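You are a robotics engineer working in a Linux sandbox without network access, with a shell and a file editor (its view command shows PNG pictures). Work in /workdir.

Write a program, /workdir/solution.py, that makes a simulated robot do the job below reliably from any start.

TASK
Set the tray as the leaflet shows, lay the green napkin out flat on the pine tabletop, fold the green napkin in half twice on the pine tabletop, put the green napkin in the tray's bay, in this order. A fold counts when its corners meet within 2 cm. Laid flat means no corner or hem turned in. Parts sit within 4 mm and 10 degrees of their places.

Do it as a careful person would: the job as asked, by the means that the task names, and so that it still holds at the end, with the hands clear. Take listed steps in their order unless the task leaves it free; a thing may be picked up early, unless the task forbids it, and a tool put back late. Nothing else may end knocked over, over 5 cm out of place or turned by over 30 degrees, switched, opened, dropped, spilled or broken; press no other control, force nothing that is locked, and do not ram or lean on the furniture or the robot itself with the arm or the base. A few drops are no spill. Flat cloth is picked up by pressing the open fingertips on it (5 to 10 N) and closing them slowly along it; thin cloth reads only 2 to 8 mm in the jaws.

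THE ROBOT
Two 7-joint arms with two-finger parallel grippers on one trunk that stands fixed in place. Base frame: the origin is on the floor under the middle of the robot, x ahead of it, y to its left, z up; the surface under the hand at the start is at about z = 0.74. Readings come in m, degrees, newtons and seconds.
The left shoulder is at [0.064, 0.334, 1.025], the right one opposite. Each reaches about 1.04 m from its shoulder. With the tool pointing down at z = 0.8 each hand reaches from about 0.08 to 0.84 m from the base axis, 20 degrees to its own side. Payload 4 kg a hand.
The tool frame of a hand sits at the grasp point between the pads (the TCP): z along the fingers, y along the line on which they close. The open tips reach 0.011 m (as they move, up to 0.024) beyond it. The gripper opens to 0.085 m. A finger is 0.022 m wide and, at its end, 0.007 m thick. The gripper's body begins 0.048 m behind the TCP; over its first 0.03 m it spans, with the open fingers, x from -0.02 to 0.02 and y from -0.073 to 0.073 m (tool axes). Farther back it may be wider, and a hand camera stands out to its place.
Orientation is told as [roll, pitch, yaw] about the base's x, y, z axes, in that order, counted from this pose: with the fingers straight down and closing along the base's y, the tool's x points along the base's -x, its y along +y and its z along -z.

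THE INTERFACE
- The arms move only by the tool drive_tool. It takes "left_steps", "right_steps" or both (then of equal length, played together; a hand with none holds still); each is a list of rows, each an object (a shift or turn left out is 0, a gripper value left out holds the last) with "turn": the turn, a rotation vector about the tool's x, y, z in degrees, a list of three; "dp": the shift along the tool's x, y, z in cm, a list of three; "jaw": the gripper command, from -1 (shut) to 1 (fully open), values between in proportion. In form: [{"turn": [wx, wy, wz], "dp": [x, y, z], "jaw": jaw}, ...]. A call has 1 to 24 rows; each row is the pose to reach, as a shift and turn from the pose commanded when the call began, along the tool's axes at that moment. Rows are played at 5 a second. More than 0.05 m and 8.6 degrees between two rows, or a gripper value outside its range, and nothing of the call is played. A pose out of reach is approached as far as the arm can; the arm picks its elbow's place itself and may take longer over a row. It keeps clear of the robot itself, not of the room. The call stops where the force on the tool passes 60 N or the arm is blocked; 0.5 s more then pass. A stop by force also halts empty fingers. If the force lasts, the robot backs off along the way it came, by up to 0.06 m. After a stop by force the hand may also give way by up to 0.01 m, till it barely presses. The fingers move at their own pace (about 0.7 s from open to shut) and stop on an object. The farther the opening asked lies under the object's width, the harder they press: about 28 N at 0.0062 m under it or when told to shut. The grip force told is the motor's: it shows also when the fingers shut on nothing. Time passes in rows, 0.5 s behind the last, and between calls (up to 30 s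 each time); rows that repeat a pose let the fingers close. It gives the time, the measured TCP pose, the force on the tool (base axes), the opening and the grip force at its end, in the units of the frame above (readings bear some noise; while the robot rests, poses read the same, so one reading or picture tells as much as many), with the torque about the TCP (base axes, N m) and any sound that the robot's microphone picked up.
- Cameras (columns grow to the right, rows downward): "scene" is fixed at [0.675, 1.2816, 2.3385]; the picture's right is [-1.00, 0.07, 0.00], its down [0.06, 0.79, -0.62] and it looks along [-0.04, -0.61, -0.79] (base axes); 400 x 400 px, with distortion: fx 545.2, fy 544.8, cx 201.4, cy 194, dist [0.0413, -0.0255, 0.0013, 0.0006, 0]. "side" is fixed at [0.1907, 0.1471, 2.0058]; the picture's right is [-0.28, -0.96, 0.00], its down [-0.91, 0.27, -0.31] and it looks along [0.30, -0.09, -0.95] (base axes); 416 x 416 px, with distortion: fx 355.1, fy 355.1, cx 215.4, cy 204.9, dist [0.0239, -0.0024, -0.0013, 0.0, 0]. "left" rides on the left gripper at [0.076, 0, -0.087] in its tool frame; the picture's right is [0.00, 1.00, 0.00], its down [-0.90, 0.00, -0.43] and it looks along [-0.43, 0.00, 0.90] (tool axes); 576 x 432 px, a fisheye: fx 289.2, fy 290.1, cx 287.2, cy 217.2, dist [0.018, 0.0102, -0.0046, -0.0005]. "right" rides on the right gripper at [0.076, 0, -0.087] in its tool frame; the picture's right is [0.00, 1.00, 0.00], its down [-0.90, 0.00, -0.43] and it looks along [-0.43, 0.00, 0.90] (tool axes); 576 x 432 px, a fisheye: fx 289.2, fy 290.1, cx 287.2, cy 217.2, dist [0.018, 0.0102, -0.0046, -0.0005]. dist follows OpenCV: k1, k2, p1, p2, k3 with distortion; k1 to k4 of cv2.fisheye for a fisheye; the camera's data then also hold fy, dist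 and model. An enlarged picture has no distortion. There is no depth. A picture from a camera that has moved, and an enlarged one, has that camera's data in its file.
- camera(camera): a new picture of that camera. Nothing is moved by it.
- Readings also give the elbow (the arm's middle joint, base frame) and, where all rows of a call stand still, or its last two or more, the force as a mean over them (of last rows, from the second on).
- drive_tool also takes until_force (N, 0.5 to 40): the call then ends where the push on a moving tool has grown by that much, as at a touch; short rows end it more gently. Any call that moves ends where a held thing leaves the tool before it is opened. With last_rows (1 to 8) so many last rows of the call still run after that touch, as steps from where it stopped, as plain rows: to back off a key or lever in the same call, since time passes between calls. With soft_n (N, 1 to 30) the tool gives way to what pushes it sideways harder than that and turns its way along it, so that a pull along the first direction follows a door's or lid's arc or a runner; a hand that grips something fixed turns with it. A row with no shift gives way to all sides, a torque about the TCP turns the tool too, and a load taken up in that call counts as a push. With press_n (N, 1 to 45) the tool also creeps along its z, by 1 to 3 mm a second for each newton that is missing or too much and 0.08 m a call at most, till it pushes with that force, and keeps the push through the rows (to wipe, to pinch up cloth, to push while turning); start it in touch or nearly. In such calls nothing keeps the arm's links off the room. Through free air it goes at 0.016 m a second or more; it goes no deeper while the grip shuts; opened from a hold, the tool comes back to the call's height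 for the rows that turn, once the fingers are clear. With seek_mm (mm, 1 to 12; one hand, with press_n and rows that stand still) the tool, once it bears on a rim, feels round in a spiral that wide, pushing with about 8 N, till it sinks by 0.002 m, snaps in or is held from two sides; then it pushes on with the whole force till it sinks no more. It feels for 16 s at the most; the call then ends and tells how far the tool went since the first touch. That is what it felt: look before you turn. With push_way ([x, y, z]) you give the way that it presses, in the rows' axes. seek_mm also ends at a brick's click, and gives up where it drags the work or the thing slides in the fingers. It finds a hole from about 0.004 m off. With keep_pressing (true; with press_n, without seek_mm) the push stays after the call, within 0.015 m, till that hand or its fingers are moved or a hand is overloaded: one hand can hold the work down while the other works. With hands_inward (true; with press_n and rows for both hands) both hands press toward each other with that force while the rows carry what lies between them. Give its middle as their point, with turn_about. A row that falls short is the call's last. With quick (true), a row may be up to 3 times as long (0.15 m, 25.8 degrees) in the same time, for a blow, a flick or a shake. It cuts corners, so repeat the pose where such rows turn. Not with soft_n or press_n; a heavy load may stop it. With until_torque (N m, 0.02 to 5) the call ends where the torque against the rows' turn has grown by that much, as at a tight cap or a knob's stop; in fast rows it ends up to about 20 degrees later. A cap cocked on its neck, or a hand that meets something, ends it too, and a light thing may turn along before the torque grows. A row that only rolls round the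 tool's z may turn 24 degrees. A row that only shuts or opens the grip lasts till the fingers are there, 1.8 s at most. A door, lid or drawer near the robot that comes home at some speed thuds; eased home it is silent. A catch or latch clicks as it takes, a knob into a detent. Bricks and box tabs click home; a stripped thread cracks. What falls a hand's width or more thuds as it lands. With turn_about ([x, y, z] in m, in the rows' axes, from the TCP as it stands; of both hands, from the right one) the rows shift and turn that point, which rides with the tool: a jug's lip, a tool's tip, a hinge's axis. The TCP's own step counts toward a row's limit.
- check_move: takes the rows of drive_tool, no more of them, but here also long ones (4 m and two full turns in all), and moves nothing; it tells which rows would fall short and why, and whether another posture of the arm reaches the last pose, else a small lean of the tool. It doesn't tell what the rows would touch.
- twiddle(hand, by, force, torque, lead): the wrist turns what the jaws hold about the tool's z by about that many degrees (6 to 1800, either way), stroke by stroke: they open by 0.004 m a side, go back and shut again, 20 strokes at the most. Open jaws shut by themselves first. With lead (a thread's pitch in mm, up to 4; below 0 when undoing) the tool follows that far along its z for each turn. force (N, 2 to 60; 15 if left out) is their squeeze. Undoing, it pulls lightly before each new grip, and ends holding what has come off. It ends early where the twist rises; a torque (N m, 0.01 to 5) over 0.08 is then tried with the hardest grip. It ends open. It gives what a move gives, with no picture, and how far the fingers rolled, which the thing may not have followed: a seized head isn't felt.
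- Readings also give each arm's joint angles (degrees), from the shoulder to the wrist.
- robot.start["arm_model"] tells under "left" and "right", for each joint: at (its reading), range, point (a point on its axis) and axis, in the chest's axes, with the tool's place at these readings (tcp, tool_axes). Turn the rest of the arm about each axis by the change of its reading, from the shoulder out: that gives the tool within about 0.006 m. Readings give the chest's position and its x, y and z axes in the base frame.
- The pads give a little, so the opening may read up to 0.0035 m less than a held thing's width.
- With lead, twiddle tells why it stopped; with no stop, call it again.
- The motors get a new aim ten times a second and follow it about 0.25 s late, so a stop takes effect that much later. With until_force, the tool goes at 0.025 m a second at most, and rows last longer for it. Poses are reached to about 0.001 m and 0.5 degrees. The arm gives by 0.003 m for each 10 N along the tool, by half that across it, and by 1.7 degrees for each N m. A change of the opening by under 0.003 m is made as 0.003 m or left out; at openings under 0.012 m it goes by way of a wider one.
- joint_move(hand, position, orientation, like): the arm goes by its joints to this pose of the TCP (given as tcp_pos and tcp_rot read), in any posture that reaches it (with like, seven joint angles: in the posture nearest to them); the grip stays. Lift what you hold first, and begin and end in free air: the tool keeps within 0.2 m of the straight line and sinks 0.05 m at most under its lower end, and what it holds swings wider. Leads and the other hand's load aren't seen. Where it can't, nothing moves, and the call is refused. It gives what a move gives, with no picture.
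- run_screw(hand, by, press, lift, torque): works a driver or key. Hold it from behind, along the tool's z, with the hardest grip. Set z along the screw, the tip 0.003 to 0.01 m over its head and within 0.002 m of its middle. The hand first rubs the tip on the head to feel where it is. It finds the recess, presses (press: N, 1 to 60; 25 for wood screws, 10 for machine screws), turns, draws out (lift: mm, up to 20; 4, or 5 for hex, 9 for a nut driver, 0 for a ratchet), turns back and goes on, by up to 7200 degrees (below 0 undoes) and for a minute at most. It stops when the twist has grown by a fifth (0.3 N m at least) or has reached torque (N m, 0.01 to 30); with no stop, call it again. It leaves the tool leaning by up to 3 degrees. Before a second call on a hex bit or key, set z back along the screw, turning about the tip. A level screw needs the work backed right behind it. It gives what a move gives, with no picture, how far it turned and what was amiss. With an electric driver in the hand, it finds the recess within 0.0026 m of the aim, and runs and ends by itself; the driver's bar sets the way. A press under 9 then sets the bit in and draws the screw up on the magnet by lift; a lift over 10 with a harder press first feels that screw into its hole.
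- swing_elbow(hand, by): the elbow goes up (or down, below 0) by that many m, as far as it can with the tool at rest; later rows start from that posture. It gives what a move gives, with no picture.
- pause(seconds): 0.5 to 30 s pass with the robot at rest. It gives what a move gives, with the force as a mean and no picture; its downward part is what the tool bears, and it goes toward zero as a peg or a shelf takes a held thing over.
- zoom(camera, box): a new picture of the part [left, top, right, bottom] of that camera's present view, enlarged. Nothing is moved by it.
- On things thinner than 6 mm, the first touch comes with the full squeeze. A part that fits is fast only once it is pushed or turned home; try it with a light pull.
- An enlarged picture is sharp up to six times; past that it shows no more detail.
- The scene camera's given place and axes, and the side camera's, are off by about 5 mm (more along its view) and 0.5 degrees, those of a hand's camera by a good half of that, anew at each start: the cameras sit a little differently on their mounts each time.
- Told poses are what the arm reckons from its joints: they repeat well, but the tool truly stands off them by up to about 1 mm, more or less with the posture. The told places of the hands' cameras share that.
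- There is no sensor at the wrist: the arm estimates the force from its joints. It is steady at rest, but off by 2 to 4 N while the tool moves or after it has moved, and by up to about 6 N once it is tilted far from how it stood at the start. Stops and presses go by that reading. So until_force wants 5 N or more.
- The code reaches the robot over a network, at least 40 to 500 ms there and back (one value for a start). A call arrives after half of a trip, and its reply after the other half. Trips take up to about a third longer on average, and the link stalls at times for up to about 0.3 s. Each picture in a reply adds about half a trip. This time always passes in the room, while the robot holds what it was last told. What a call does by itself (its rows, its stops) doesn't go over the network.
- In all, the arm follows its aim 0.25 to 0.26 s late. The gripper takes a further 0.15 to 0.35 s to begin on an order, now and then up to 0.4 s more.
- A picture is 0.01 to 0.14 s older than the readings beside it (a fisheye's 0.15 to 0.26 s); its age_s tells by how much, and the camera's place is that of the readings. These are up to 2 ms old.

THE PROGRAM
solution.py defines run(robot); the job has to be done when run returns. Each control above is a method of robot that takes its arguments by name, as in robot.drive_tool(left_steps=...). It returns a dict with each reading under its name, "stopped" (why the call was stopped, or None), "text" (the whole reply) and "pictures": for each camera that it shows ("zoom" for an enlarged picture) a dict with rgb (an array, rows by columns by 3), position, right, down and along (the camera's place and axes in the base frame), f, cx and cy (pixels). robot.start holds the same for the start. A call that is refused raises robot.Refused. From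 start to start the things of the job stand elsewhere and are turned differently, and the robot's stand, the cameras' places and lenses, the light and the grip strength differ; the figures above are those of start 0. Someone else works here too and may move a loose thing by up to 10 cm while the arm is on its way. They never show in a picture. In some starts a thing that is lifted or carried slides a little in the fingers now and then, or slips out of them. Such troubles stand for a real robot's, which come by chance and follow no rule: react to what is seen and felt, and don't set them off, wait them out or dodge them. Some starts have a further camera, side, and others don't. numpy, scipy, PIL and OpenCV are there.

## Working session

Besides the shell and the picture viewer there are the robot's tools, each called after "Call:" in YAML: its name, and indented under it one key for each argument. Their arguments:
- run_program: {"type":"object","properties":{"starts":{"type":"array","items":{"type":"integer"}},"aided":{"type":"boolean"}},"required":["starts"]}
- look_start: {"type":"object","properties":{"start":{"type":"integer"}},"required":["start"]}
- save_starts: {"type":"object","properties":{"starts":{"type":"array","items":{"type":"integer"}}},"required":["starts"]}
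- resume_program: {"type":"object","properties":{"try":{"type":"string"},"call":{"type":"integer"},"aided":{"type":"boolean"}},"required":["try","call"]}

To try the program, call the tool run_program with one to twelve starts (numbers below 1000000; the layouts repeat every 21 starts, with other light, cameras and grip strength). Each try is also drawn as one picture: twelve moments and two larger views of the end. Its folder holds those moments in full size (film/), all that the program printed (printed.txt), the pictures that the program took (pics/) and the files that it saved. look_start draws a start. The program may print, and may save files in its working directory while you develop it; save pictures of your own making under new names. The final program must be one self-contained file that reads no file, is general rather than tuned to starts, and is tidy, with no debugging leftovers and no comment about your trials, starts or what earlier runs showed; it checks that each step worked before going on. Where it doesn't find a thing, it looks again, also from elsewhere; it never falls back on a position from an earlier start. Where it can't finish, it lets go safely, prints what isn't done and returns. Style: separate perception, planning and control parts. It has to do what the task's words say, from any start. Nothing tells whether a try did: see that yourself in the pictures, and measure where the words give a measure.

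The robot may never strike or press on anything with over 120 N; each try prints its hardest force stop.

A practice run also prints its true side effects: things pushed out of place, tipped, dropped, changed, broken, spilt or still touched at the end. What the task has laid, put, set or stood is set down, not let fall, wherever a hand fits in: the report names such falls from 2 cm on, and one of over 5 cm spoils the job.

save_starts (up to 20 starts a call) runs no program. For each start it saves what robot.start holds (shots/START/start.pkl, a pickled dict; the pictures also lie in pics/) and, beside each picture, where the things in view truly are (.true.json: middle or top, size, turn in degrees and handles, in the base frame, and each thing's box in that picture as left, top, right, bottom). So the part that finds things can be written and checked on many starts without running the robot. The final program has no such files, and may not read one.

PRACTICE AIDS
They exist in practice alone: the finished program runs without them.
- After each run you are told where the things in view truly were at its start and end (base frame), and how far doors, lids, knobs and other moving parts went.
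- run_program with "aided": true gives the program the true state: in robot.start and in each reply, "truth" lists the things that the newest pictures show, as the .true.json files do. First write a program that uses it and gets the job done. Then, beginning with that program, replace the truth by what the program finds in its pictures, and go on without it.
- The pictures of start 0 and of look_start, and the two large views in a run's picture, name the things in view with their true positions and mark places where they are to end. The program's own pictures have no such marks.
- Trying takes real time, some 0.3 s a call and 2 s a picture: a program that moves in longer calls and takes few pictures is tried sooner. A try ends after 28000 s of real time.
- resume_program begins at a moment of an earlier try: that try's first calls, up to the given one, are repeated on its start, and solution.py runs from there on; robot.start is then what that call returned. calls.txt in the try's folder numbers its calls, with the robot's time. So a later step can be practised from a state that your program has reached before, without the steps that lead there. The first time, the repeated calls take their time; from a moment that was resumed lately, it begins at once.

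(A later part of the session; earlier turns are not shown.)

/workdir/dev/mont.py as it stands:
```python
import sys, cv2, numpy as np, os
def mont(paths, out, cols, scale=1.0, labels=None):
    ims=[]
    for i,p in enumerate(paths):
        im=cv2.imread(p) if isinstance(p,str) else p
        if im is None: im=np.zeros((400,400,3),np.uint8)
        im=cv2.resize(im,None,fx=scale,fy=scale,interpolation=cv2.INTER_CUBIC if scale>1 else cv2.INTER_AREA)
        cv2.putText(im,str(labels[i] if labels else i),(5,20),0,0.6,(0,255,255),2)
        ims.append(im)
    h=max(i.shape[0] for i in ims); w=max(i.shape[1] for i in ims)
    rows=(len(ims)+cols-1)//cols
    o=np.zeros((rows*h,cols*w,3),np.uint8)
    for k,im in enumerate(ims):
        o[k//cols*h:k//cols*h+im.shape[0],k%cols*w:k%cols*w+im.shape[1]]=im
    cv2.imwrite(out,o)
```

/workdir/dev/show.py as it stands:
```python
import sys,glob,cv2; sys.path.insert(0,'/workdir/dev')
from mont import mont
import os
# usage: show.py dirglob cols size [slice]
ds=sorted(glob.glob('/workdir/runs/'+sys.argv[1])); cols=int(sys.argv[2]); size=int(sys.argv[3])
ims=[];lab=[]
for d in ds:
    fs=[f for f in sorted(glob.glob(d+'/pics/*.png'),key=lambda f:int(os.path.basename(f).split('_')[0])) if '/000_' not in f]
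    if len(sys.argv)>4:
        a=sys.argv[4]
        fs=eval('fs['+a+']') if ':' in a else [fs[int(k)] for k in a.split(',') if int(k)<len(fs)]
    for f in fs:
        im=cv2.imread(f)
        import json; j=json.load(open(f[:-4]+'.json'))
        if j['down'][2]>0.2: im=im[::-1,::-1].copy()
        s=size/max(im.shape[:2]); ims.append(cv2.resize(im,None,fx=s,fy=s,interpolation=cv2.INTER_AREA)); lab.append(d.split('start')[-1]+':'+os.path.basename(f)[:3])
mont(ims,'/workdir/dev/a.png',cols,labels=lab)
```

Call:
run_program:
  starts: [0,21,42,63,84,105]
  aided: true

```text
start 0: the program ran to its end; ended at 28 s after 15 calls; force stops 0; side effects: none; picture: runs/008_start0/film.png
truly, at the start (base frame, m): copper cup middle [0.554, -0.364, 0.76], turned -65.0 degrees; copper cup middle [0.787, -0.336, 0.76], turned 67.0 degrees; salt shaker middle [0.378, -0.364, 0.769], turned -26.0 degrees; pepper shaker middle [0.375, -0.511, 0.769], turned -60.0 degrees; mini white pumpkin middle [0.466, -0.447, 0.76], turned -93.0 degrees; mini orange pumpkin middle [0.438, -0.367, 0.761], turned -81.0 degrees; thanks card middle [0.695, -0.387, 0.776], turned -85.0 degrees; votive candle middle [0.484, -0.529, 0.774], turned 29.0 degrees; votive candle middle [0.536, -0.444, 0.774], turned 42.0 degrees; green napkin middle [0.523, 0.172, 0.74], its own corners [[0.335, 0.347, 0.741], [0.351, -0.006, 0.741], [0.702, 0.003, 0.741], [0.686, 0.356, 0.741]], 100% lying open; pine tabletop top [0.64, 0.0, 0.74], turned -90.0 degrees; tray's bay top [0.484, -0.17, 0.748], turned -90.0 degrees; card block middle [0.695, -0.387, 0.748], turned -85.0 degrees; guest tray middle [0.545, -0.17, 0.753], turned -90.0 degrees
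truly, at the end (base frame, m): copper cup middle [0.554, -0.364, 0.76], turned -65.0 degrees; copper cup middle [0.787, -0.336, 0.76], turned 67.0 degrees; salt shaker middle [0.378, -0.364, 0.769], turned -26.0 degrees; pepper shaker middle [0.375, -0.511, 0.769], turned -60.0 degrees; mini white pumpkin middle [0.466, -0.447, 0.76], turned -93.0 degrees; mini orange pumpkin middle [0.438, -0.367, 0.761], turned -81.0 degrees; thanks card middle [0.695, -0.387, 0.776], turned -85.0 degrees; votive candle middle [0.484, -0.529, 0.774], turned 29.0 degrees; votive candle middle [0.536, -0.444, 0.774], turned 42.0 degrees; green napkin middle [0.436, 0.17, 0.743], its own corners [[0.35, 0.34, 0.741], [0.374, -0.007, 0.741], [0.396, 0.002, 0.745], [0.393, 0.338, 0.743]], 46% lying open; pine tabletop top [0.64, 0.0, 0.74], turned -90.0 degrees; tray's bay top [0.484, -0.17, 0.748], turned -90.0 degrees; guest tray middle [0.545, -0.17, 0.753], turned -90.0 degrees

start 21: the program ran to its end; ended at 5 s after 3 calls; force stops 0; side effects: none; picture: runs/008_start21/film.png
truly, at the start (base frame, m): copper cup middle [0.554, -0.364, 0.76], turned -65.0 degrees; copper cup middle [0.787, -0.336, 0.76], turned 67.0 degrees; salt shaker middle [0.378, -0.365, 0.769], turned -26.0 degrees; pepper shaker middle [0.375, -0.511, 0.769], turned -60.0 degrees; mini white pumpkin middle [0.466, -0.447, 0.76], turned -93.0 degrees; mini orange pumpkin middle [0.437, -0.367, 0.761], turned -81.0 degrees; thanks card middle [0.695, -0.387, 0.776], turned -85.0 degrees; votive candle middle [0.483, -0.529, 0.774], turned 29.0 degrees; votive candle middle [0.536, -0.445, 0.774], turned 42.0 degrees; green napkin middle [0.523, 0.171, 0.74], its own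 corners [[0.335, 0.346, 0.741], [0.351, -0.007, 0.741], [0.702, 0.003, 0.741], [0.686, 0.355, 0.741]], 100% lying open; pine tabletop top [0.64, 0.0, 0.74], turned -90.0 degrees; tray's bay top [0.484, -0.17, 0.748], turned -90.0 degrees; guest tray middle [0.545, -0.17, 0.753], turned -90.0 degrees; card block middle [0.695, -0.387, 0.748], turned -85.0 degrees
truly, at the end (base frame, m): copper cup middle [0.554, -0.364, 0.76], turned -65.0 degrees; copper cup middle [0.787, -0.336, 0.76], turned 67.0 degrees; salt shaker middle [0.378, -0.365, 0.769], turned -26.0 degrees; pepper shaker middle [0.375, -0.511, 0.769], turned -60.0 degrees; mini white pumpkin middle [0.466, -0.447, 0.76], turned -93.0 degrees; mini orange pumpkin middle [0.437, -0.367, 0.761], turned -81.0 degrees; thanks card middle [0.695, -0.387, 0.776], turned -85.0 degrees; votive candle middle [0.483, -0.529, 0.774], turned 29.0 degrees; votive candle middle [0.536, -0.445, 0.774], turned 42.0 degrees; green napkin middle [0.523, 0.171, 0.74], its own corners [[0.335, 0.346, 0.741], [0.351, -0.007, 0.741], [0.702, 0.003, 0.741], [0.686, 0.355, 0.741]], 100% lying open; pine tabletop top [0.64, 0.0, 0.74], turned -90.0 degrees; tray's bay top [0.484, -0.17, 0.748], turned -90.0 degrees; guest tray middle [0.545, -0.17, 0.753], turned -90.0 degrees; card block middle [0.695, -0.387, 0.748], turned -85.0 degrees; tray leaflet middle [0.849, -0.05, 0.873], turned -90.0 degrees

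start 42: the program ran to its end; ended at 30 s after 15 calls; force stops 0; side effects: none; picture: runs/008_start42/film.png
truly, at the start (base frame, m): copper cup middle [0.554, -0.364, 0.76], turned -65.0 degrees; copper cup middle [0.787, -0.336, 0.76], turned 67.0 degrees; salt shaker middle [0.378, -0.365, 0.769], turned -26.0 degrees; pepper shaker middle [0.375, -0.511, 0.769], turned -60.0 degrees; mini white pumpkin middle [0.466, -0.447, 0.76], turned -93.0 degrees; mini orange pumpkin middle [0.437, -0.367, 0.761], turned -81.0 degrees; thanks card middle [0.695, -0.387, 0.776], turned -85.0 degrees; votive candle middle [0.483, -0.529, 0.774], turned 29.0 degrees; votive candle middle [0.536, -0.445, 0.774], turned 42.0 degrees; green napkin middle [0.523, 0.171, 0.74], its own corners [[0.335, 0.346, 0.741], [0.351, -0.007, 0.741], [0.702, 0.003, 0.741], [0.686, 0.355, 0.741]], 100% lying open; pine tabletop top [0.64, 0.0, 0.74], turned -90.0 degrees; tray's bay top [0.484, -0.17, 0.748], turned -90.0 degrees; guest tray middle [0.545, -0.17, 0.753], turned -90.0 degrees; card block middle [0.695, -0.387, 0.748], turned -85.0 degrees; tray leaflet middle [0.849, -0.05, 0.873], turned -90.0 degrees
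truly, at the end (base frame, m): copper cup middle [0.554, -0.364, 0.76], turned -65.0 degrees; copper cup middle [0.787, -0.336, 0.76], turned 67.0 degrees; salt shaker middle [0.378, -0.365, 0.769], turned -26.0 degrees; pepper shaker middle [0.375, -0.511, 0.769], turned -60.0 degrees; mini white pumpkin middle [0.466, -0.447, 0.76], turned -93.0 degrees; mini orange pumpkin middle [0.437, -0.367, 0.761], turned -81.0 degrees; thanks card middle [0.695, -0.387, 0.776], turned -85.0 degrees; votive candle middle [0.483, -0.529, 0.774], turned 29.0 degrees; votive candle middle [0.536, -0.445, 0.774], turned 42.0 degrees; green napkin middle [0.539, 0.168, 0.742], its own corners [[0.355, 0.346, 0.741], [0.37, -0.008, 0.741], [0.662, 0.004, 0.741], [0.704, 0.34, 0.741]], 96% lying open; pine tabletop top [0.64, 0.0, 0.74], turned -90.0 degrees; tray's bay top [0.484, -0.17, 0.748], turned -90.0 degrees; tray leaflet middle [0.849, -0.05, 0.873], turned -90.0 degrees; guest tray middle [0.545, -0.17, 0.753], turned -90.0 degrees

start 63: the program ran to its end; ended at 26 s after 15 calls; force stops 0; side effects: none; picture: runs/008_start63/film.png
truly, at the start (base frame, m): copper cup middle [0.554, -0.364, 0.76], turned -65.0 degrees; copper cup middle [0.787, -0.336, 0.76], turned 67.0 degrees; salt shaker middle [0.378, -0.365, 0.769], turned -26.0 degrees; pepper shaker middle [0.375, -0.511, 0.769], turned -60.0 degrees; mini white pumpkin middle [0.466, -0.447, 0.76], turned -93.0 degrees; mini orange pumpkin middle [0.437, -0.367, 0.761], turned -81.0 degrees; thanks card middle [0.695, -0.387, 0.776], turned -85.0 degrees; votive candle middle [0.483, -0.529, 0.774], turned 29.0 degrees; votive candle middle [0.536, -0.445, 0.774], turned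 42.0 degrees; green napkin middle [0.523, 0.171, 0.74], its own corners [[0.335, 0.346, 0.741], [0.351, -0.007, 0.741], [0.702, 0.003, 0.741], [0.686, 0.355, 0.741]], 100% lying open; pine tabletop top [0.64, 0.0, 0.74], turned -90.0 degrees; tray's bay top [0.484, -0.17, 0.748], turned -90.0 degrees; guest tray middle [0.545, -0.17, 0.753], turned -90.0 degrees; card block middle [0.695, -0.387, 0.748], turned -85.0 degrees; tray leaflet middle [0.849, -0.05, 0.873], turned -90.0 degrees
truly, at the end (base frame, m): copper cup middle [0.554, -0.364, 0.76], turned -65.0 degrees; copper cup middle [0.787, -0.336, 0.76], turned 67.0 degrees; salt shaker middle [0.378, -0.365, 0.769], turned -26.0 degrees; pepper shaker middle [0.375, -0.511, 0.769], turned -60.0 degrees; mini white pumpkin middle [0.466, -0.447, 0.76], turned -93.0 degrees; mini orange pumpkin middle [0.437, -0.367, 0.761], turned -81.0 degrees; thanks card middle [0.695, -0.387, 0.776], turned -85.0 degrees; votive candle middle [0.483, -0.529, 0.774], turned 29.0 degrees; votive candle middle [0.536, -0.445, 0.774], turned 42.0 degrees; green napkin middle [0.526, 0.154, 0.741], its own corners [[0.352, 0.342, 0.741], [0.346, -0.012, 0.741], [0.687, -0.018, 0.741], [0.699, 0.314, 0.741]], 100% lying open; pine tabletop top [0.64, 0.0, 0.74], turned -90.0 degrees; tray's bay top [0.484, -0.17, 0.748], turned -90.0 degrees; tray leaflet middle [0.849, -0.05, 0.873], turned -90.0 degrees; guest tray middle [0.545, -0.17, 0.753], turned -90.0 degrees

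start 84: the program ran to its end; ended at 14 s after 7 calls; force stops 0; side effects: none; picture: runs/008_start84/film.png
truly, at the start (base frame, m): copper cup middle [0.554, -0.364, 0.76], turned -65.0 degrees; copper cup middle [0.787, -0.336, 0.76], turned 67.0 degrees; salt shaker middle [0.378, -0.365, 0.769], turned -26.0 degrees; pepper shaker middle [0.375, -0.511, 0.769], turned -60.0 degrees; mini white pumpkin middle [0.466, -0.447, 0.76], turned -93.0 degrees; mini orange pumpkin middle [0.437, -0.367, 0.761], turned -81.0 degrees; thanks card middle [0.695, -0.387, 0.776], turned -85.0 degrees; votive candle middle [0.483, -0.529, 0.774], turned 29.0 degrees; votive candle middle [0.536, -0.445, 0.774], turned 42.0 degrees; green napkin middle [0.523, 0.171, 0.74], its own corners [[0.335, 0.346, 0.741], [0.351, -0.007, 0.741], [0.702, 0.003, 0.741], [0.686, 0.355, 0.741]], 100% lying open; pine tabletop top [0.64, 0.0, 0.74], turned -90.0 degrees; tray's bay top [0.484, -0.17, 0.748], turned -90.0 degrees; guest tray middle [0.545, -0.17, 0.753], turned -90.0 degrees; tray leaflet middle [0.849, -0.05, 0.873], turned -90.0 degrees; card block middle [0.695, -0.387, 0.748], turned -85.0 degrees
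truly, at the end (base frame, m): copper cup middle [0.554, -0.364, 0.76], turned -65.0 degrees; copper cup middle [0.787, -0.336, 0.76], turned 67.0 degrees; salt shaker middle [0.378, -0.365, 0.769], turned -26.0 degrees; pepper shaker middle [0.375, -0.511, 0.769], turned -60.0 degrees; mini white pumpkin middle [0.466, -0.447, 0.76], turned -93.0 degrees; mini orange pumpkin middle [0.437, -0.367, 0.761], turned -81.0 degrees; thanks card middle [0.695, -0.387, 0.776], turned -85.0 degrees; votive candle middle [0.483, -0.529, 0.774], turned 29.0 degrees; votive candle middle [0.536, -0.445, 0.774], turned 42.0 degrees; green napkin middle [0.523, 0.171, 0.74], its own corners [[0.335, 0.346, 0.741], [0.351, -0.007, 0.741], [0.702, 0.003, 0.741], [0.686, 0.355, 0.741]], 100% lying open; pine tabletop top [0.64, 0.0, 0.74], turned -90.0 degrees; tray's bay top [0.484, -0.17, 0.748], turned -90.0 degrees; guest tray middle [0.545, -0.17, 0.753], turned -90.0 degrees; card block middle [0.695, -0.387, 0.748], turned -85.0 degrees; tray leaflet middle [0.849, -0.05, 0.873], turned -90.0 degrees

start 105: the program ran to its end; ended at 7 s after 5 calls; force stops 0; side effects: none; picture: runs/008_start105/film.png
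truly, at the start (base frame, m): copper cup middle [0.554, -0.364, 0.76], turned -65.0 degrees; copper cup middle [0.787, -0.336, 0.76], turned 67.0 degrees; salt shaker middle [0.378, -0.365, 0.769], turned -26.0 degrees; pepper shaker middle [0.375, -0.511, 0.769], turned -60.0 degrees; mini white pumpkin middle [0.466, -0.447, 0.76], turned -93.0 degrees; mini orange pumpkin middle [0.437, -0.367, 0.761], turned -81.0 degrees; thanks card middle [0.695, -0.387, 0.776], turned -85.0 degrees; votive candle middle [0.483, -0.529, 0.774], turned 29.0 degrees; votive candle middle [0.536, -0.445, 0.774], turned 42.0 degrees; green napkin middle [0.523, 0.171, 0.74], its own corners [[0.335, 0.346, 0.741], [0.351, -0.007, 0.741], [0.702, 0.003, 0.741], [0.686, 0.355, 0.741]], 100% lying open; pine tabletop top [0.64, 0.0, 0.74], turned -90.0 degrees; tray's bay top [0.484, -0.17, 0.748], turned -90.0 degrees; guest tray middle [0.545, -0.17, 0.753], turned -90.0 degrees; card block middle [0.695, -0.387, 0.748], turned -85.0 degrees; tray leaflet middle [0.849, -0.05, 0.873], turned -90.0 degrees
truly, at the end (base frame, m): copper cup middle [0.554, -0.364, 0.76], turned -65.0 degrees; copper cup middle [0.787, -0.336, 0.76], turned 67.0 degrees; salt shaker middle [0.378, -0.365, 0.769], turned -26.0 degrees; pepper shaker middle [0.375, -0.511, 0.769], turned -60.0 degrees; mini white pumpkin middle [0.466, -0.447, 0.76], turned -93.0 degrees; mini orange pumpkin middle [0.437, -0.367, 0.761], turned -81.0 degrees; thanks card middle [0.695, -0.387, 0.776], turned -85.0 degrees; votive candle middle [0.483, -0.529, 0.774], turned 29.0 degrees; votive candle middle [0.536, -0.445, 0.774], turned 42.0 degrees; green napkin middle [0.523, 0.171, 0.74], its own corners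 [[0.335, 0.346, 0.741], [0.351, -0.007, 0.741], [0.702, 0.003, 0.741], [0.686, 0.355, 0.741]], 100% lying open; pine tabletop top [0.64, 0.0, 0.74], turned -90.0 degrees; tray's bay top [0.484, -0.17, 0.748], turned -90.0 degrees; guest tray middle [0.545, -0.17, 0.753], turned -90.0 degrees; tray leaflet middle [0.849, -0.05, 0.873], turned -90.0 degrees; card block middle [0.695, -0.387, 0.748], turned -85.0 degrees
```

```bash
cd /workdir; d=$(ls runs | tail -1 | cut -c1-3); grep -h -E "variant|ERR|released|short|Error" runs/${d}_*/log.txt | sed 's/np.float64//g'; python3 dev/show.py "${d}_*" 6 260
```

```text
variant 0
released ([[0.35, 0.34, 0.741], [0.374, -0.007, 0.741], [0.396, 0.002, 0.745], [0.393, 0.338, 0.743]], 0.757, 0.46)
ERR rel. tip (fwd, out) [((-0.018), (-0.01), (0.743)), ((-0.005), (-0.007), (0.745))] lower moved [ 0.015 -0.007] [ 0.023 -0.001]
variant 5
short left [0.5  0.33 1.  ] [0.4923, 0.2815, 0.999] None
short right [ 0.5 -0.1  1. ] [0.4862, -0.1465, 1.0063] None
short left [0.6527 0.3309 0.861 ] [0.5035, 0.2845, 0.9891] None
short right [0.6674 0.0269 0.861 ] [0.4858, -0.1462, 1.0055] None
short left [0.6827 0.3309 0.7931] [0.5154, 0.2874, 0.9757] None
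short right [0.6974 0.0269 0.7931] [0.4858, -0.1452, 1.0045] None
short left [0.676  0.3292 0.7735] [0.5222, 0.2896, 0.9681] None
short right [0.6889 0.02   0.7747] [0.4858, -0.1435, 1.0032] None
variant 1
short left [0.5  0.33 1.  ] [0.4897, 0.2741, 1.0161] None
short right [ 0.5 -0.1  1. ] [0.4799, -0.1566, 1.0175] None
short left [0.6233 0.3344 0.8729] [0.501, 0.279, 1.0048] None
short right [0.6365 0.004  0.873 ] [0.4848, -0.1493, 1.0104] None
variant 2
short left [0.3754 0.3321 0.794 ] [0.6303, 0.3391, 0.8162] stopped in row 3 (left hand): the held thing left the tool; the commanded pose is now the measured one
short right [0.3906 0.0091 0.794 ] [0.6461, 0.0155, 0.8142] stopped in row 3 (left hand): the held thing left the tool; the commanded pose is now the measured one
released ([[0.355, 0.346, 0.741], [0.37, -0.008, 0.741], [0.662, 0.004, 0.741], [0.704, 0.34, 0.741]], 0.769, 0.96)
ERR rel. tip (fwd, out) [((-0.329), (-0.016), (0.741)), ((-0.271), (-0.003), (0.741))] lower moved [0.02 0.  ] [ 0.019 -0.001]
variant 3
short left [0.3756 0.3231 0.776 ] [0.6382, 0.3339, 0.8126] stopped in row 3 (left hand): the held thing left the tool; the commanded pose is now the measured one
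short right [0.3903 0.0181 0.776 ] [0.6548, 0.0194, 0.8093] stopped in row 3 (left hand): the held thing left the tool; the commanded pose is now the measured one
released ([[0.352, 0.342, 0.741], [0.346, -0.012, 0.741], [0.687, -0.018, 0.741], [0.699, 0.314, 0.741]], 0.752, 1.0)
ERR rel. tip (fwd, out) [((-0.323), (-0.042), (0.741)), ((-0.296), (0.02), (0.741))] lower moved [ 0.017 -0.004] [-0.005 -0.005]
variant 4
short left [0.5  0.33 1.  ] [0.506, 0.2836, 1.0031] None
short right [ 0.5 -0.1  1. ] [0.4865, -0.15, 1.0198] None
short left [0.6346 0.3324 0.861 ] [0.5131, 0.2859, 0.9962] None
short right [0.6494 0.0244 0.861 ] [0.4865, -0.1476, 1.0176] None
short left [0.6646 0.3324 0.7931] [0.5211, 0.2883, 0.9859] None
short right [0.6794 0.0244 0.7931] [0.4867, -0.1469, 1.0162] None
short left [0.6646 0.3324 0.7651] [0.5267, 0.2907, 0.9761] None
short right [0.6794 0.0244 0.7651] [0.4874, -0.1444, 1.0136] None
```

View /workdir/dev/a.png

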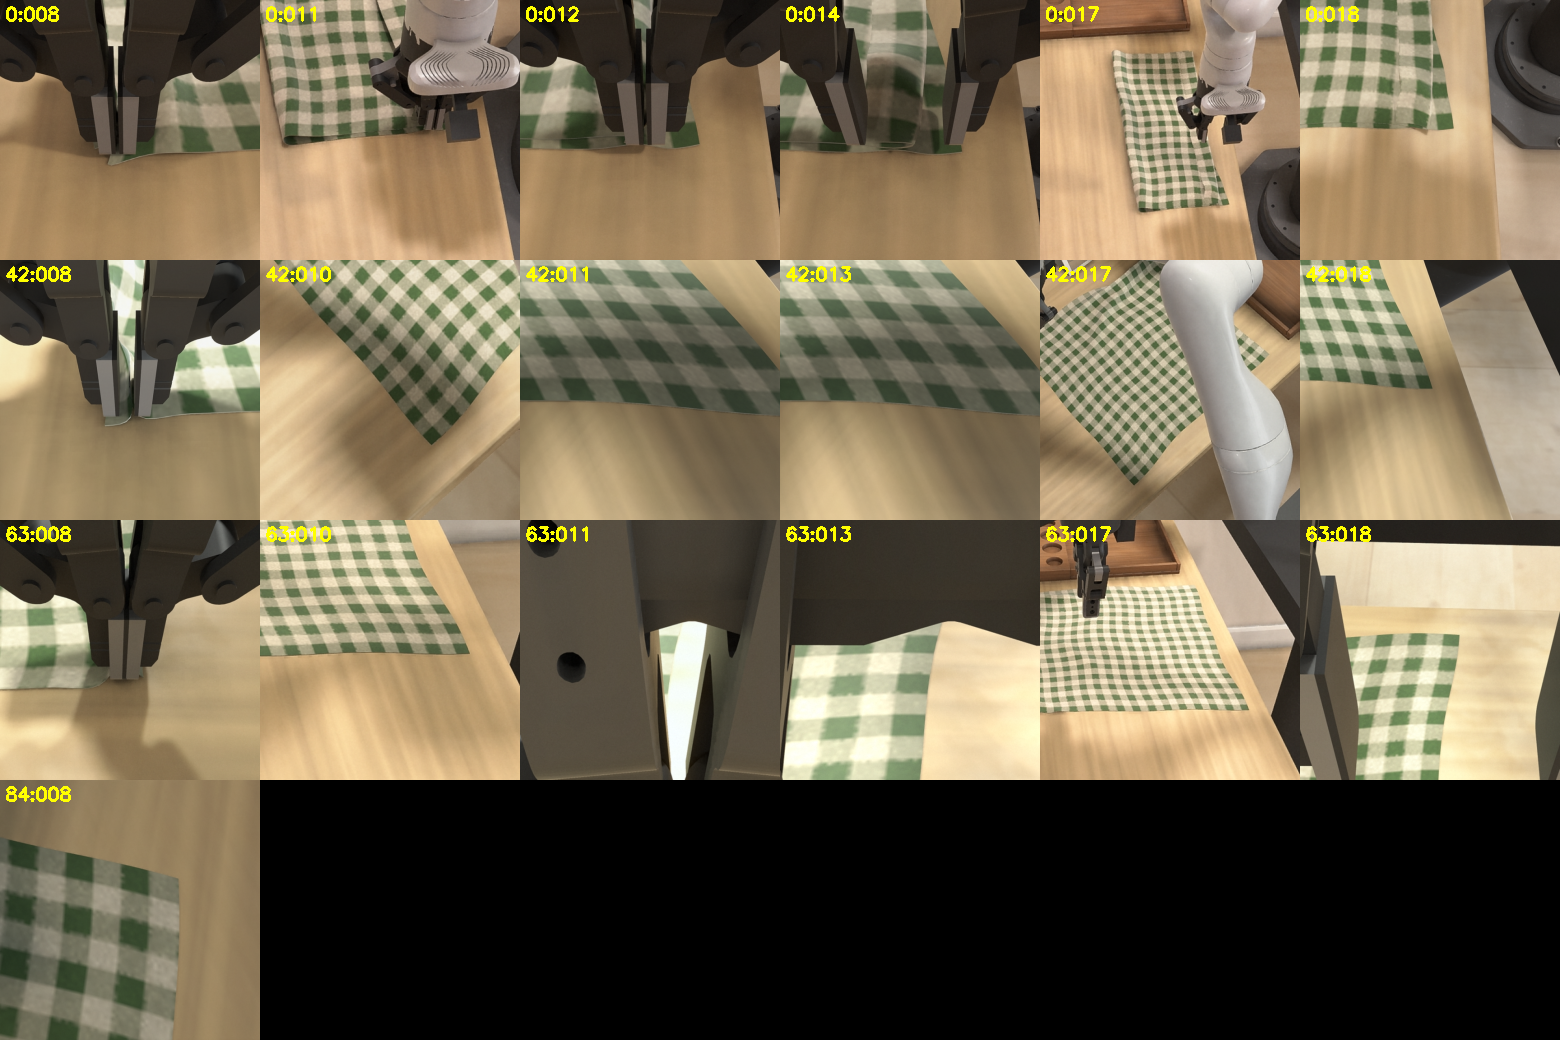

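```bash
cd /workdir; python3 - <<'E'
import pickle
for i in range(0,21,2):
    s=pickle.load(open(f'shots/{i}/start.pkl','rb'))
    print(i,s['left_joint angles'],s['left_tcp_rot'],s['right_joint angles'],s['right_tcp_rot'])
E
tail -n 5 runs/008_start21/log.txt; cat runs/008_start21/calls.txt; grep -h -E "^pinched t" runs/008*/log.txt runs/007*/log.txt
```

```text
0 [41.5, 21.5, -4.4, 90.5, 1.8, 68.0, 133.8] [0.0, 0.0, 0.0] [28.9, 24.9, 53.3, 88.9, -20.3, 76.5, -153.4] [-0.1, 0.1, 0.0]
2 [6.0, 18.9, -30.3, 81.8, 9.5, 81.9, 143.8] [0.0, 0.1, 0.0] [-23.5, 28.1, -55.7, 85.5, 23.4, 78.7, 146.4] [0.0, -0.1, 0.0]
4 [0.2, 33.0, -39.8, 73.1, 20.7, 80.9, 141.5] [0.0, 0.0, 0.0] [28.9, 22.1, 55.4, 84.2, -18.2, 83.1, -153.3] [0.0, -0.1, 0.0]
6 [13.5, 23.1, -26.0, 82.9, 10.2, 76.3, 140.0] [0.0, 0.0, -0.1] [27.3, 24.1, 54.6, 95.0, -20.7, 71.7, -148.5] [0.2, -0.1, -0.2]
8 [23.4, 29.0, -20.3, 79.9, 10.1, 72.9, 135.6] [0.0, 0.0, 0.0] [32.4, 22.4, 67.7, 91.9, -21.0, 79.9, -142.5] [0.0, 0.0, 0.0]
10 [-17.2, 30.8, -53.0, 83.5, 24.7, 77.9, 143.0] [-0.1, 0.0, -0.1] [-10.5, 17.7, -45.7, 87.8, 12.8, 79.9, 143.9] [0.0, 0.0, 0.0]
12 [49.1, 22.2, 2.7, 79.8, -1.0, 78.0, 133.7] [0.0, 0.0, -0.1] [-2.3, 26.7, 40.2, 77.3, -17.1, 82.1, -138.2] [0.0, 0.0, 0.0]
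14 [6.6, 20.3, -30.1, 85.6, 10.2, 77.0, 142.5] [0.0, 0.1, 0.0] [-44.1, 34.0, -83.9, 87.2, 33.7, 88.9, 140.6] [0.0, 0.0, -0.1]
16 [13.0, 18.8, -22.4, 78.3, 7.1, 84.2, 145.0] [0.0, 0.0, 0.0] [-40.1, 30.9, -78.3, 83.1, 30.2, 90.1, 143.6] [-0.1, 0.0, -0.1]
18 [12.5, 18.5, -22.5, 78.1, 7.0, 84.7, 145.5] [0.0, -0.1, -0.1] [-31.7, 36.1, -60.4, 86.1, 31.8, 76.4, 148.6] [0.0, 0.0, 0.0]
20 [8.9, 35.2, -29.4, 74.0, 17.0, 75.1, 141.8] [0.0, 0.1, 0.0] [-50.5, 34.6, -89.4, 89.4, 34.6, 90.2, 141.3] [0.0, 0.0, -0.1]
           ~~~~~~~~~~~~^^
Refused: row 1 steps farther than a row can; nothing moved

1 3.4 s drive_tool
2 4.4 s drive_tool
pinched t 17.9 l:[0.6657, 0.34, 0.7658][0.2, -0.3, -88.5] Fz 8.4 gap 0.0016 r:[0.68, 0.0191, 0.7644][-0.3, -0.3, 91.7] Fz 7.2 gap 0.002 
pinched t 21.1 l:[0.6653, 0.3398, 0.7653][0.2, 0.1, -88.2] Fz 7.0 gap 0.0065 r:[0.6805, 0.0187, 0.7651][-0.3, -0.3, 91.7] Fz 6.5 gap 0.0019 
pinched t 17.4 l:[0.676, 0.3265, 0.7652][0.5, 0.0, -178.7] Fz 7.4 gap 0.0 r:[0.6898, 0.0337, 0.7658][-0.7, 0.2, -178.4] Fz 7.4 gap 0.0022 
pinched t 12.6 l:[0.5273, 0.2902, 0.9342][0.0, 0.0, 111.6] Fz 1.4 gap 0.0 r:[0.4874, -0.1446, 0.9842][-0.3, -0.1, 76.4] Fz 1.9 gap 0.0 
pinched t 17.1 l:[0.6479, 0.3187, 0.7646][0.0, 0.1, 172.9] Fz 6.4 gap 0.001 r:[0.6168, 0.0108, 0.7656][-0.2, 0.1, 173.3] Fz 7.1 gap 0.0 
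pinched t 17.3 l:[0.6551, 0.3255, 0.765][0.3, -0.2, -96.9] Fz 6.2 gap 0.0 r:[0.6226, 0.0053, 0.7644][-0.2, 0.1, 83.0] Fz 8.0 gap 0.0 
pinched t 17.4 l:[0.6553, 0.3249, 0.765][0.1, 0.2, -96.8] Fz 6.4 gap 0.0 r:[0.6219, 0.0051, 0.765][-0.1, 0.0, 83.2] Fz 6.8 gap 0.0 
pinched t 19.9 l:[0.6501, 0.3349, 0.7649][0.0, 0.3, 173.1] Fz 7.0 gap 0.0 r:[0.6154, -0.0049, 0.7649][-0.2, 0.5, 173.0] Fz 6.9 gap 0.0 
pinched t 21.4 l:[0.6537, 0.3307, 0.7649][0.2, -0.1, -141.6] Fz 8.3 gap 0.0 r:[0.6186, -0.0005, 0.7657][-0.5, 0.0, 128.3] Fz 6.4 gap 0.0065 
pinched t 18.7 l:[0.6392, 0.3267, 0.7653][0.2, 0.0, -97.0] Fz 7.2 gap 0.0017 r:[0.6062, 0.0073, 0.7654][-0.2, -0.3, 83.1] Fz 6.7 gap 0.002 
```

```bash
cd /workdir
cat > dev/base.py <<'E'
import numpy as np, cv2, pickle, os
from scipy.spatial.transform import Rotation as Rot
np.set_printoptions(precision=4, suppress=True, linewidth=200, legacy='1.25')
R0 = np.diag([-1., 1., -1.])
CAM = np.array([0.076, 0, -0.087])
SH = {'left': np.array([0.064, 0.334, 1.025]), 'right': np.array([0.064, -0.334, 1.025])}
LOG = open('log.txt', 'a')
def log(*a): print(*a, file=LOG, flush=True)
def rpy(r): return Rot.from_euler('xyz', r, degrees=True).as_matrix() @ R0
def ori(a):
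    return Rot.from_euler('ZYX', [a[0], -a[1], -a[2]], degrees=True).as_matrix() @ R0
def unori(R, near):
    y, t, r = Rot.from_matrix(R @ R0).as_euler('ZYX', degrees=True)
    return np.array([near+(y-near+180) % 360-180, -t, -r])
def P(p, yaw=180, tilt=0, roll=0): return np.r_[p, yaw, tilt, roll].astype(float)
def tipz(gap): return np.interp(gap, [0, 0.02, 0.035, 0.05, 0.07, 0.085], [0.0245, 0.024, 0.0228, 0.0207, 0.016, 0.011])
def tip(p, yaw, tilt=0, roll=0, gap=0):
    """pose with the lowest point of the tips at p"""
    q = P(p, yaw, tilt, roll); q[:3] -= ori(q[3:])[:, 2]*tipz(gap); q[2] += 0.009*abs(np.sin(np.radians(tilt))); return q
def jawof(gap): return float(np.clip(gap/0.085*2-1, -1, 1))
class Ctl:
    def __init__(s, robot):
        s.r = robot; s.last = robot.start; s.q = {h: P([0, 0, 0]) for h in SH}
        s.sync('left'); s.sync('right')
    def meas(s, h): return np.r_[s.last[h+'_tcp_pos'], unori(rpy(s.last[h+'_tcp_rot']), s.q[h][3])]
    def sync(s, h): s.q[h] = s.meas(h)
    def home(s):
        for h, y in (('left', 0.3), ('right', -0.3)):
            s.last = s.r.joint_move(hand=h, position=[0.47, y, 1.03], orientation=[0, 0, 180], like=[0, 20, 0, 85, 0, 75, 0])
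            s.q[h][3] = 180; s.sync(h)
    def play(s, paths, jaws=None, **kw):
        n = len(next(iter(paths.values()))); s.ok = True
        for a in range(0, n, 24):
            args = {}
            for h, path in paths.items():
                rows = []; R = ori(s.q[h][3:])
                for k, q in enumerate(path[a:a+24]):
                    row = dict(dp=list(100*R.T@(q[:3]-s.q[h][:3])), turn=list(Rot.from_matrix(R.T@ori(q[3:])).as_rotvec(degrees=True)))
                    if jaws is not None: row['jaw'] = jawof(jaws if np.isscalar(jaws) else jaws[a+k])
                    rows.append(row)
                args[h+'_steps'] = rows
            s.last = s.r.drive_tool(**args, **kw)
            for h, path in paths.items():
                s.q[h] = path[a:a+24][-1].copy(); m = s.meas(h); bad = np.linalg.norm((m-s.q[h])[:3]) > 0.010
                if s.last['stopped'] or kw.get('press_n') or bad:
                    if not kw: log('short', h, s.q[h], m, s.last['stopped'], s.last['text'][:150] if not s.last['text'].startswith('time') else ''); s.ok = False
                    s.sync(h)
                elif a+24 >= n: s.q[h] += 0.5*(m-s.q[h])
            if s.last['stopped'] or not s.ok: break
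        return s.last
    def path(s, goals, step=0.04, hold=1):
        ways = {h: np.array([s.q[h]]+(list(g) if np.ndim(g) == 2 else [g])) for h, g in goals.items()}
        cost = np.max([np.maximum(np.linalg.norm(np.diff(w[:, :3], axis=0), axis=1)/step, np.linalg.norm(np.diff(w[:, 3:], axis=0), axis=1)/8) for w in ways.values()], axis=0)+1e-6
        S = np.r_[0, np.cumsum(cost)]; n = int(np.ceil(S[-1]))
        v = np.minimum(1, np.minimum(np.arange(1, n+3), np.arange(n+2, 0, -1))/2) if n > 2 else np.ones(n)
        t = np.r_[np.cumsum(v)/v.sum()*S[-1], [S[-1]]*hold]
        return {h: np.array([np.interp(t, S, w[:, i]) for i in range(6)]).T for h, w in ways.items()}
    def moves(s, goals, gap=None, step=0.04, hold=0, **kw): return s.play(s.path(goals, step, hold), gap, **kw)
    def move(s, h, q, **kw): return s.moves({h: q}, **kw)
    def up(s, hands, dz, **kw): return s.moves({h: s.q[h]+[0, 0, dz, 0, 0, 0] for h in hands}, **kw)
    def state(s, tag=''):
        r = s.last
        log(tag, 't', r['time'], *[f"{h[0]}:{r[h+'_tcp_pos']} Fz {r[h+'_force'][2]} gap {r[h+'_finger_gap']}" for h in SH], (r['stopped'] or '')[:50])
    def zoom(s, cam, Pt, half_m):
        if cam in SH:
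            R = rpy(s.last[cam+'_tcp_rot']); pos = np.array(s.last[cam+'_tcp_pos']) + R@CAM
            ax = R @ np.array([[0, 1, 0], [-0.9026, 0, -0.4304], [-0.4304, 0, 0.9026]]).T
        else:
            pic = s.r.start['pictures'][cam] if cam in s.r.start.get('pictures', {}) else None
            if pic is None: s.pic0 = pic = getattr(s, 'pic0', None) or s.r.camera(camera=cam)['pictures'][cam]
            pos = pic['position']; ax = np.c_[pic['right'], pic['down'], pic['along']]
        x, y, z = (np.array(Pt)-pos) @ ax; d = np.linalg.norm([x, y, z])
        if cam in SH:
            k = 289*np.arctan2(np.hypot(x, y), z)/np.hypot(x, y); u, v, f, W, H = 287+k*x, 217+k*y, 289, 576, 432
        else: f = pic['f']; u, v = pic['cx']+f*x/z, pic['cy']+f*y/z; H, W = pic['rgb'].shape[:2]
        hw = min(f*half_m/d, H/2); u = np.clip(u, hw, W-hw); v = np.clip(v, hw, H-hw)
        return s.r.zoom(camera=cam, box=[u-hw, v-hw, u+hw, v+hw])
def thing(r, name):
    for o in r.get('truth', []):
        if o['name'] == name: return o
def startno():
    import re
    m = re.search(r'start(\d+)', os.getcwd()); return int(m.group(1)) if m else -1
def shot(c, Pt, half, tag, cam='scene'):
    n = thing(c.zoom(cam, Pt, half), 'green napkin'); log(tag, n and (n['own_corners'], n['top_z'], n['lies_open']))
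    return n and np.array(n['own_corners'])
def unit(a): return np.array([np.cos(np.radians(a)), np.sin(np.radians(a)), 0])
def run(robot):
    import traceback
    try: main(robot)
    except Exception: log(traceback.format_exc()[-500:])
E
cat > dev/cloth.py <<'E'
def pair(mid, a, half, z, tilts, gap=0, roll=0):
    """two hands on a line through mid; a = direction (deg) from right hand to left hand; cameras outward; tilt>0 leans wrists outward"""
    m = np.r_[mid[:2], z]
    return {'left': tip(m+unit(a)*half, a+180, -tilts[0], roll, gap), 'right': tip(m-unit(a)*half, a, -tilts[1], -roll, gap)}
def touch(c, G, gap, press=8):
    c.moves({h: [q+[0, 0, 0.05, 0, 0, 0], q+[0, 0, 0.002, 0, 0, 0]] for h, q in G.items()}, gap=gap)
def pinch(c, G, gap, press=8, n=10):
    touch(c, G, gap)
    js = [gap]*4+list(np.linspace(gap, 0, n))+[0]*3
    c.play({h: [c.q[h]]*len(js) for h in G}, js, press_n=press); c.state('pinched')
def laypath(f, start, u, H, S, zend=0.748):
    s = np.linspace(0, 1, 9)
    W = [f(start+u*S*k, zend+(0.741+H-zend)*(1-k**1.25)) for k in s]
    return {h: [w[h] for w in W] for h in W[0]}
E
cat dev/base.py dev/cloth.py > solution.py; cat >> solution.py <<'E'
def main(robot):
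    c = Ctl(robot); v = startno(); log('start', v)
    C = np.array(thing(robot.start, 'green napkin')['own_corners']); t = np.array(thing(robot.start, 'guest tray')['centre'])
    c.home()
    def frame(C):
        good = [i for i in range(4) if abs(C[i][2]-0.741) < 0.004]
        M = np.array([[-1, 1], [-1, -1], [1, -1], [1, 1]])*0.176
        a = (M[good, 0]+1j*M[good, 1]); b = C[good, 0]+1j*C[good, 1]
        r = np.vdot(a-a.mean(), b-b.mean()); r /= abs(r); m = b.mean()-r*a.mean()
        return np.array([m.real, m.imag, 0.741]), np.degrees(np.angle(r))+90
    m, a = frame(C); log(m, a)
    goal = np.array([t[0]+0.0, t[1]+0.33, 0.741])
    g = 0.06; tl = (5, 12)
    G = pair(m, a, 0.13, 0.741, tl, g)
    c.moves({h: q+[0, 0, 0.12, 0, 0, 0] for h, q in G.items()}, gap=g)
    touch(c, G, g)
    c.play({h: [c.q[h]]*4 for h in G}, press_n=6); c.state('pressed')
    E = pair(goal, 90, 0.13, 0.741, tl, g)
    for h in E: E[h][2] = c.q[h][2]
    c.moves(E, step=0.012, press_n=6); c.state('dragged')
    c.up(E, 0.15); C = shot(c, goal, 0.3, 'dragged')
    m, a = frame(C); log(m, a)
    pinch(c, pair(m, a, 0.15, 0.741, tl, g), g)
    f = lambda p, z: pair(p, 90, 0.151, z, tl)
    c.moves(pair(m, a, 0.151, 0.741+0.185, tl), step=0.025); c.state('lifted'); shot(c, m+[0, 0, 0.08], 0.25, 'lifted')
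    st = np.array([t[0]+0.06, goal[1], 0])
    c.moves(f(st, 0.741+0.185), step=0.02)
    c.moves(laypath(f, st, -unit(0), 0.175, 0.2), step=0.018); c.state('laid')
    c.moves({h: c.q[h] for h in G}, gap=0.04); c.moves({h: [c.q[h]+[-0.01, 0, 0.03, 0, 0, 0], c.q[h]+[0, 0, 0.15, 0, 0, 0]] for h in G}, step=0.03)
    C = shot(c, goal, 0.25, 'fold1'); log('ERR1', C[3]-C[0], C[2]-C[1])
    hem = C.mean(0); d = C[0]+C[3]-C[1]-C[2]; a = np.degrees(np.arctan2(d[1], d[0])); m = hem+unit(a+90)*0.086
    if v < 21:
        c.move('right', P([0.45, -0.25, 1.0], 120))
        f = lambda p, z: {'left': tip([p[0], p[1], z], 180, 0)}
        G = {'left': tip(np.r_[m[:2], 0.742], a+90, 0, 0, g)}
    else:
        tl = (10, 20)
        f = lambda p, z: pair(p, 0, 0.066, z, tl)
        G = pair(m, a-90, 0.065, 0.742, tl, g)
    c.moves({h: q+[0, 0, 0.1, 0, 0, 0] for h, q in G.items()}, gap=g)
    pinch(c, G, g)
    c.moves(f(m, 0.741+0.185), step=0.025); c.state('lifted'); shot(c, m+[0, 0, 0.08], 0.18, 'lifted')
    st = m+[0, 0.06, 0]
    c.moves(f(st, 0.741+0.185), step=0.02)
    c.moves(laypath(f, st, -unit(90), 0.175, 0.2, 0.751), step=0.018); c.state('laid')
    c.moves({h: c.q[h] for h in G}, gap=0.04); c.moves({h: [c.q[h]+[0, -0.01, 0.03, 0, 0, 0], c.q[h]+[0, -0.1, 0.15, 0, 0, 0]] for h in G}, step=0.03)
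    C = shot(c, m, 0.16, 'fold2'); log('ERR2', C-C.mean(0))
E
```

```text
(no output)
```

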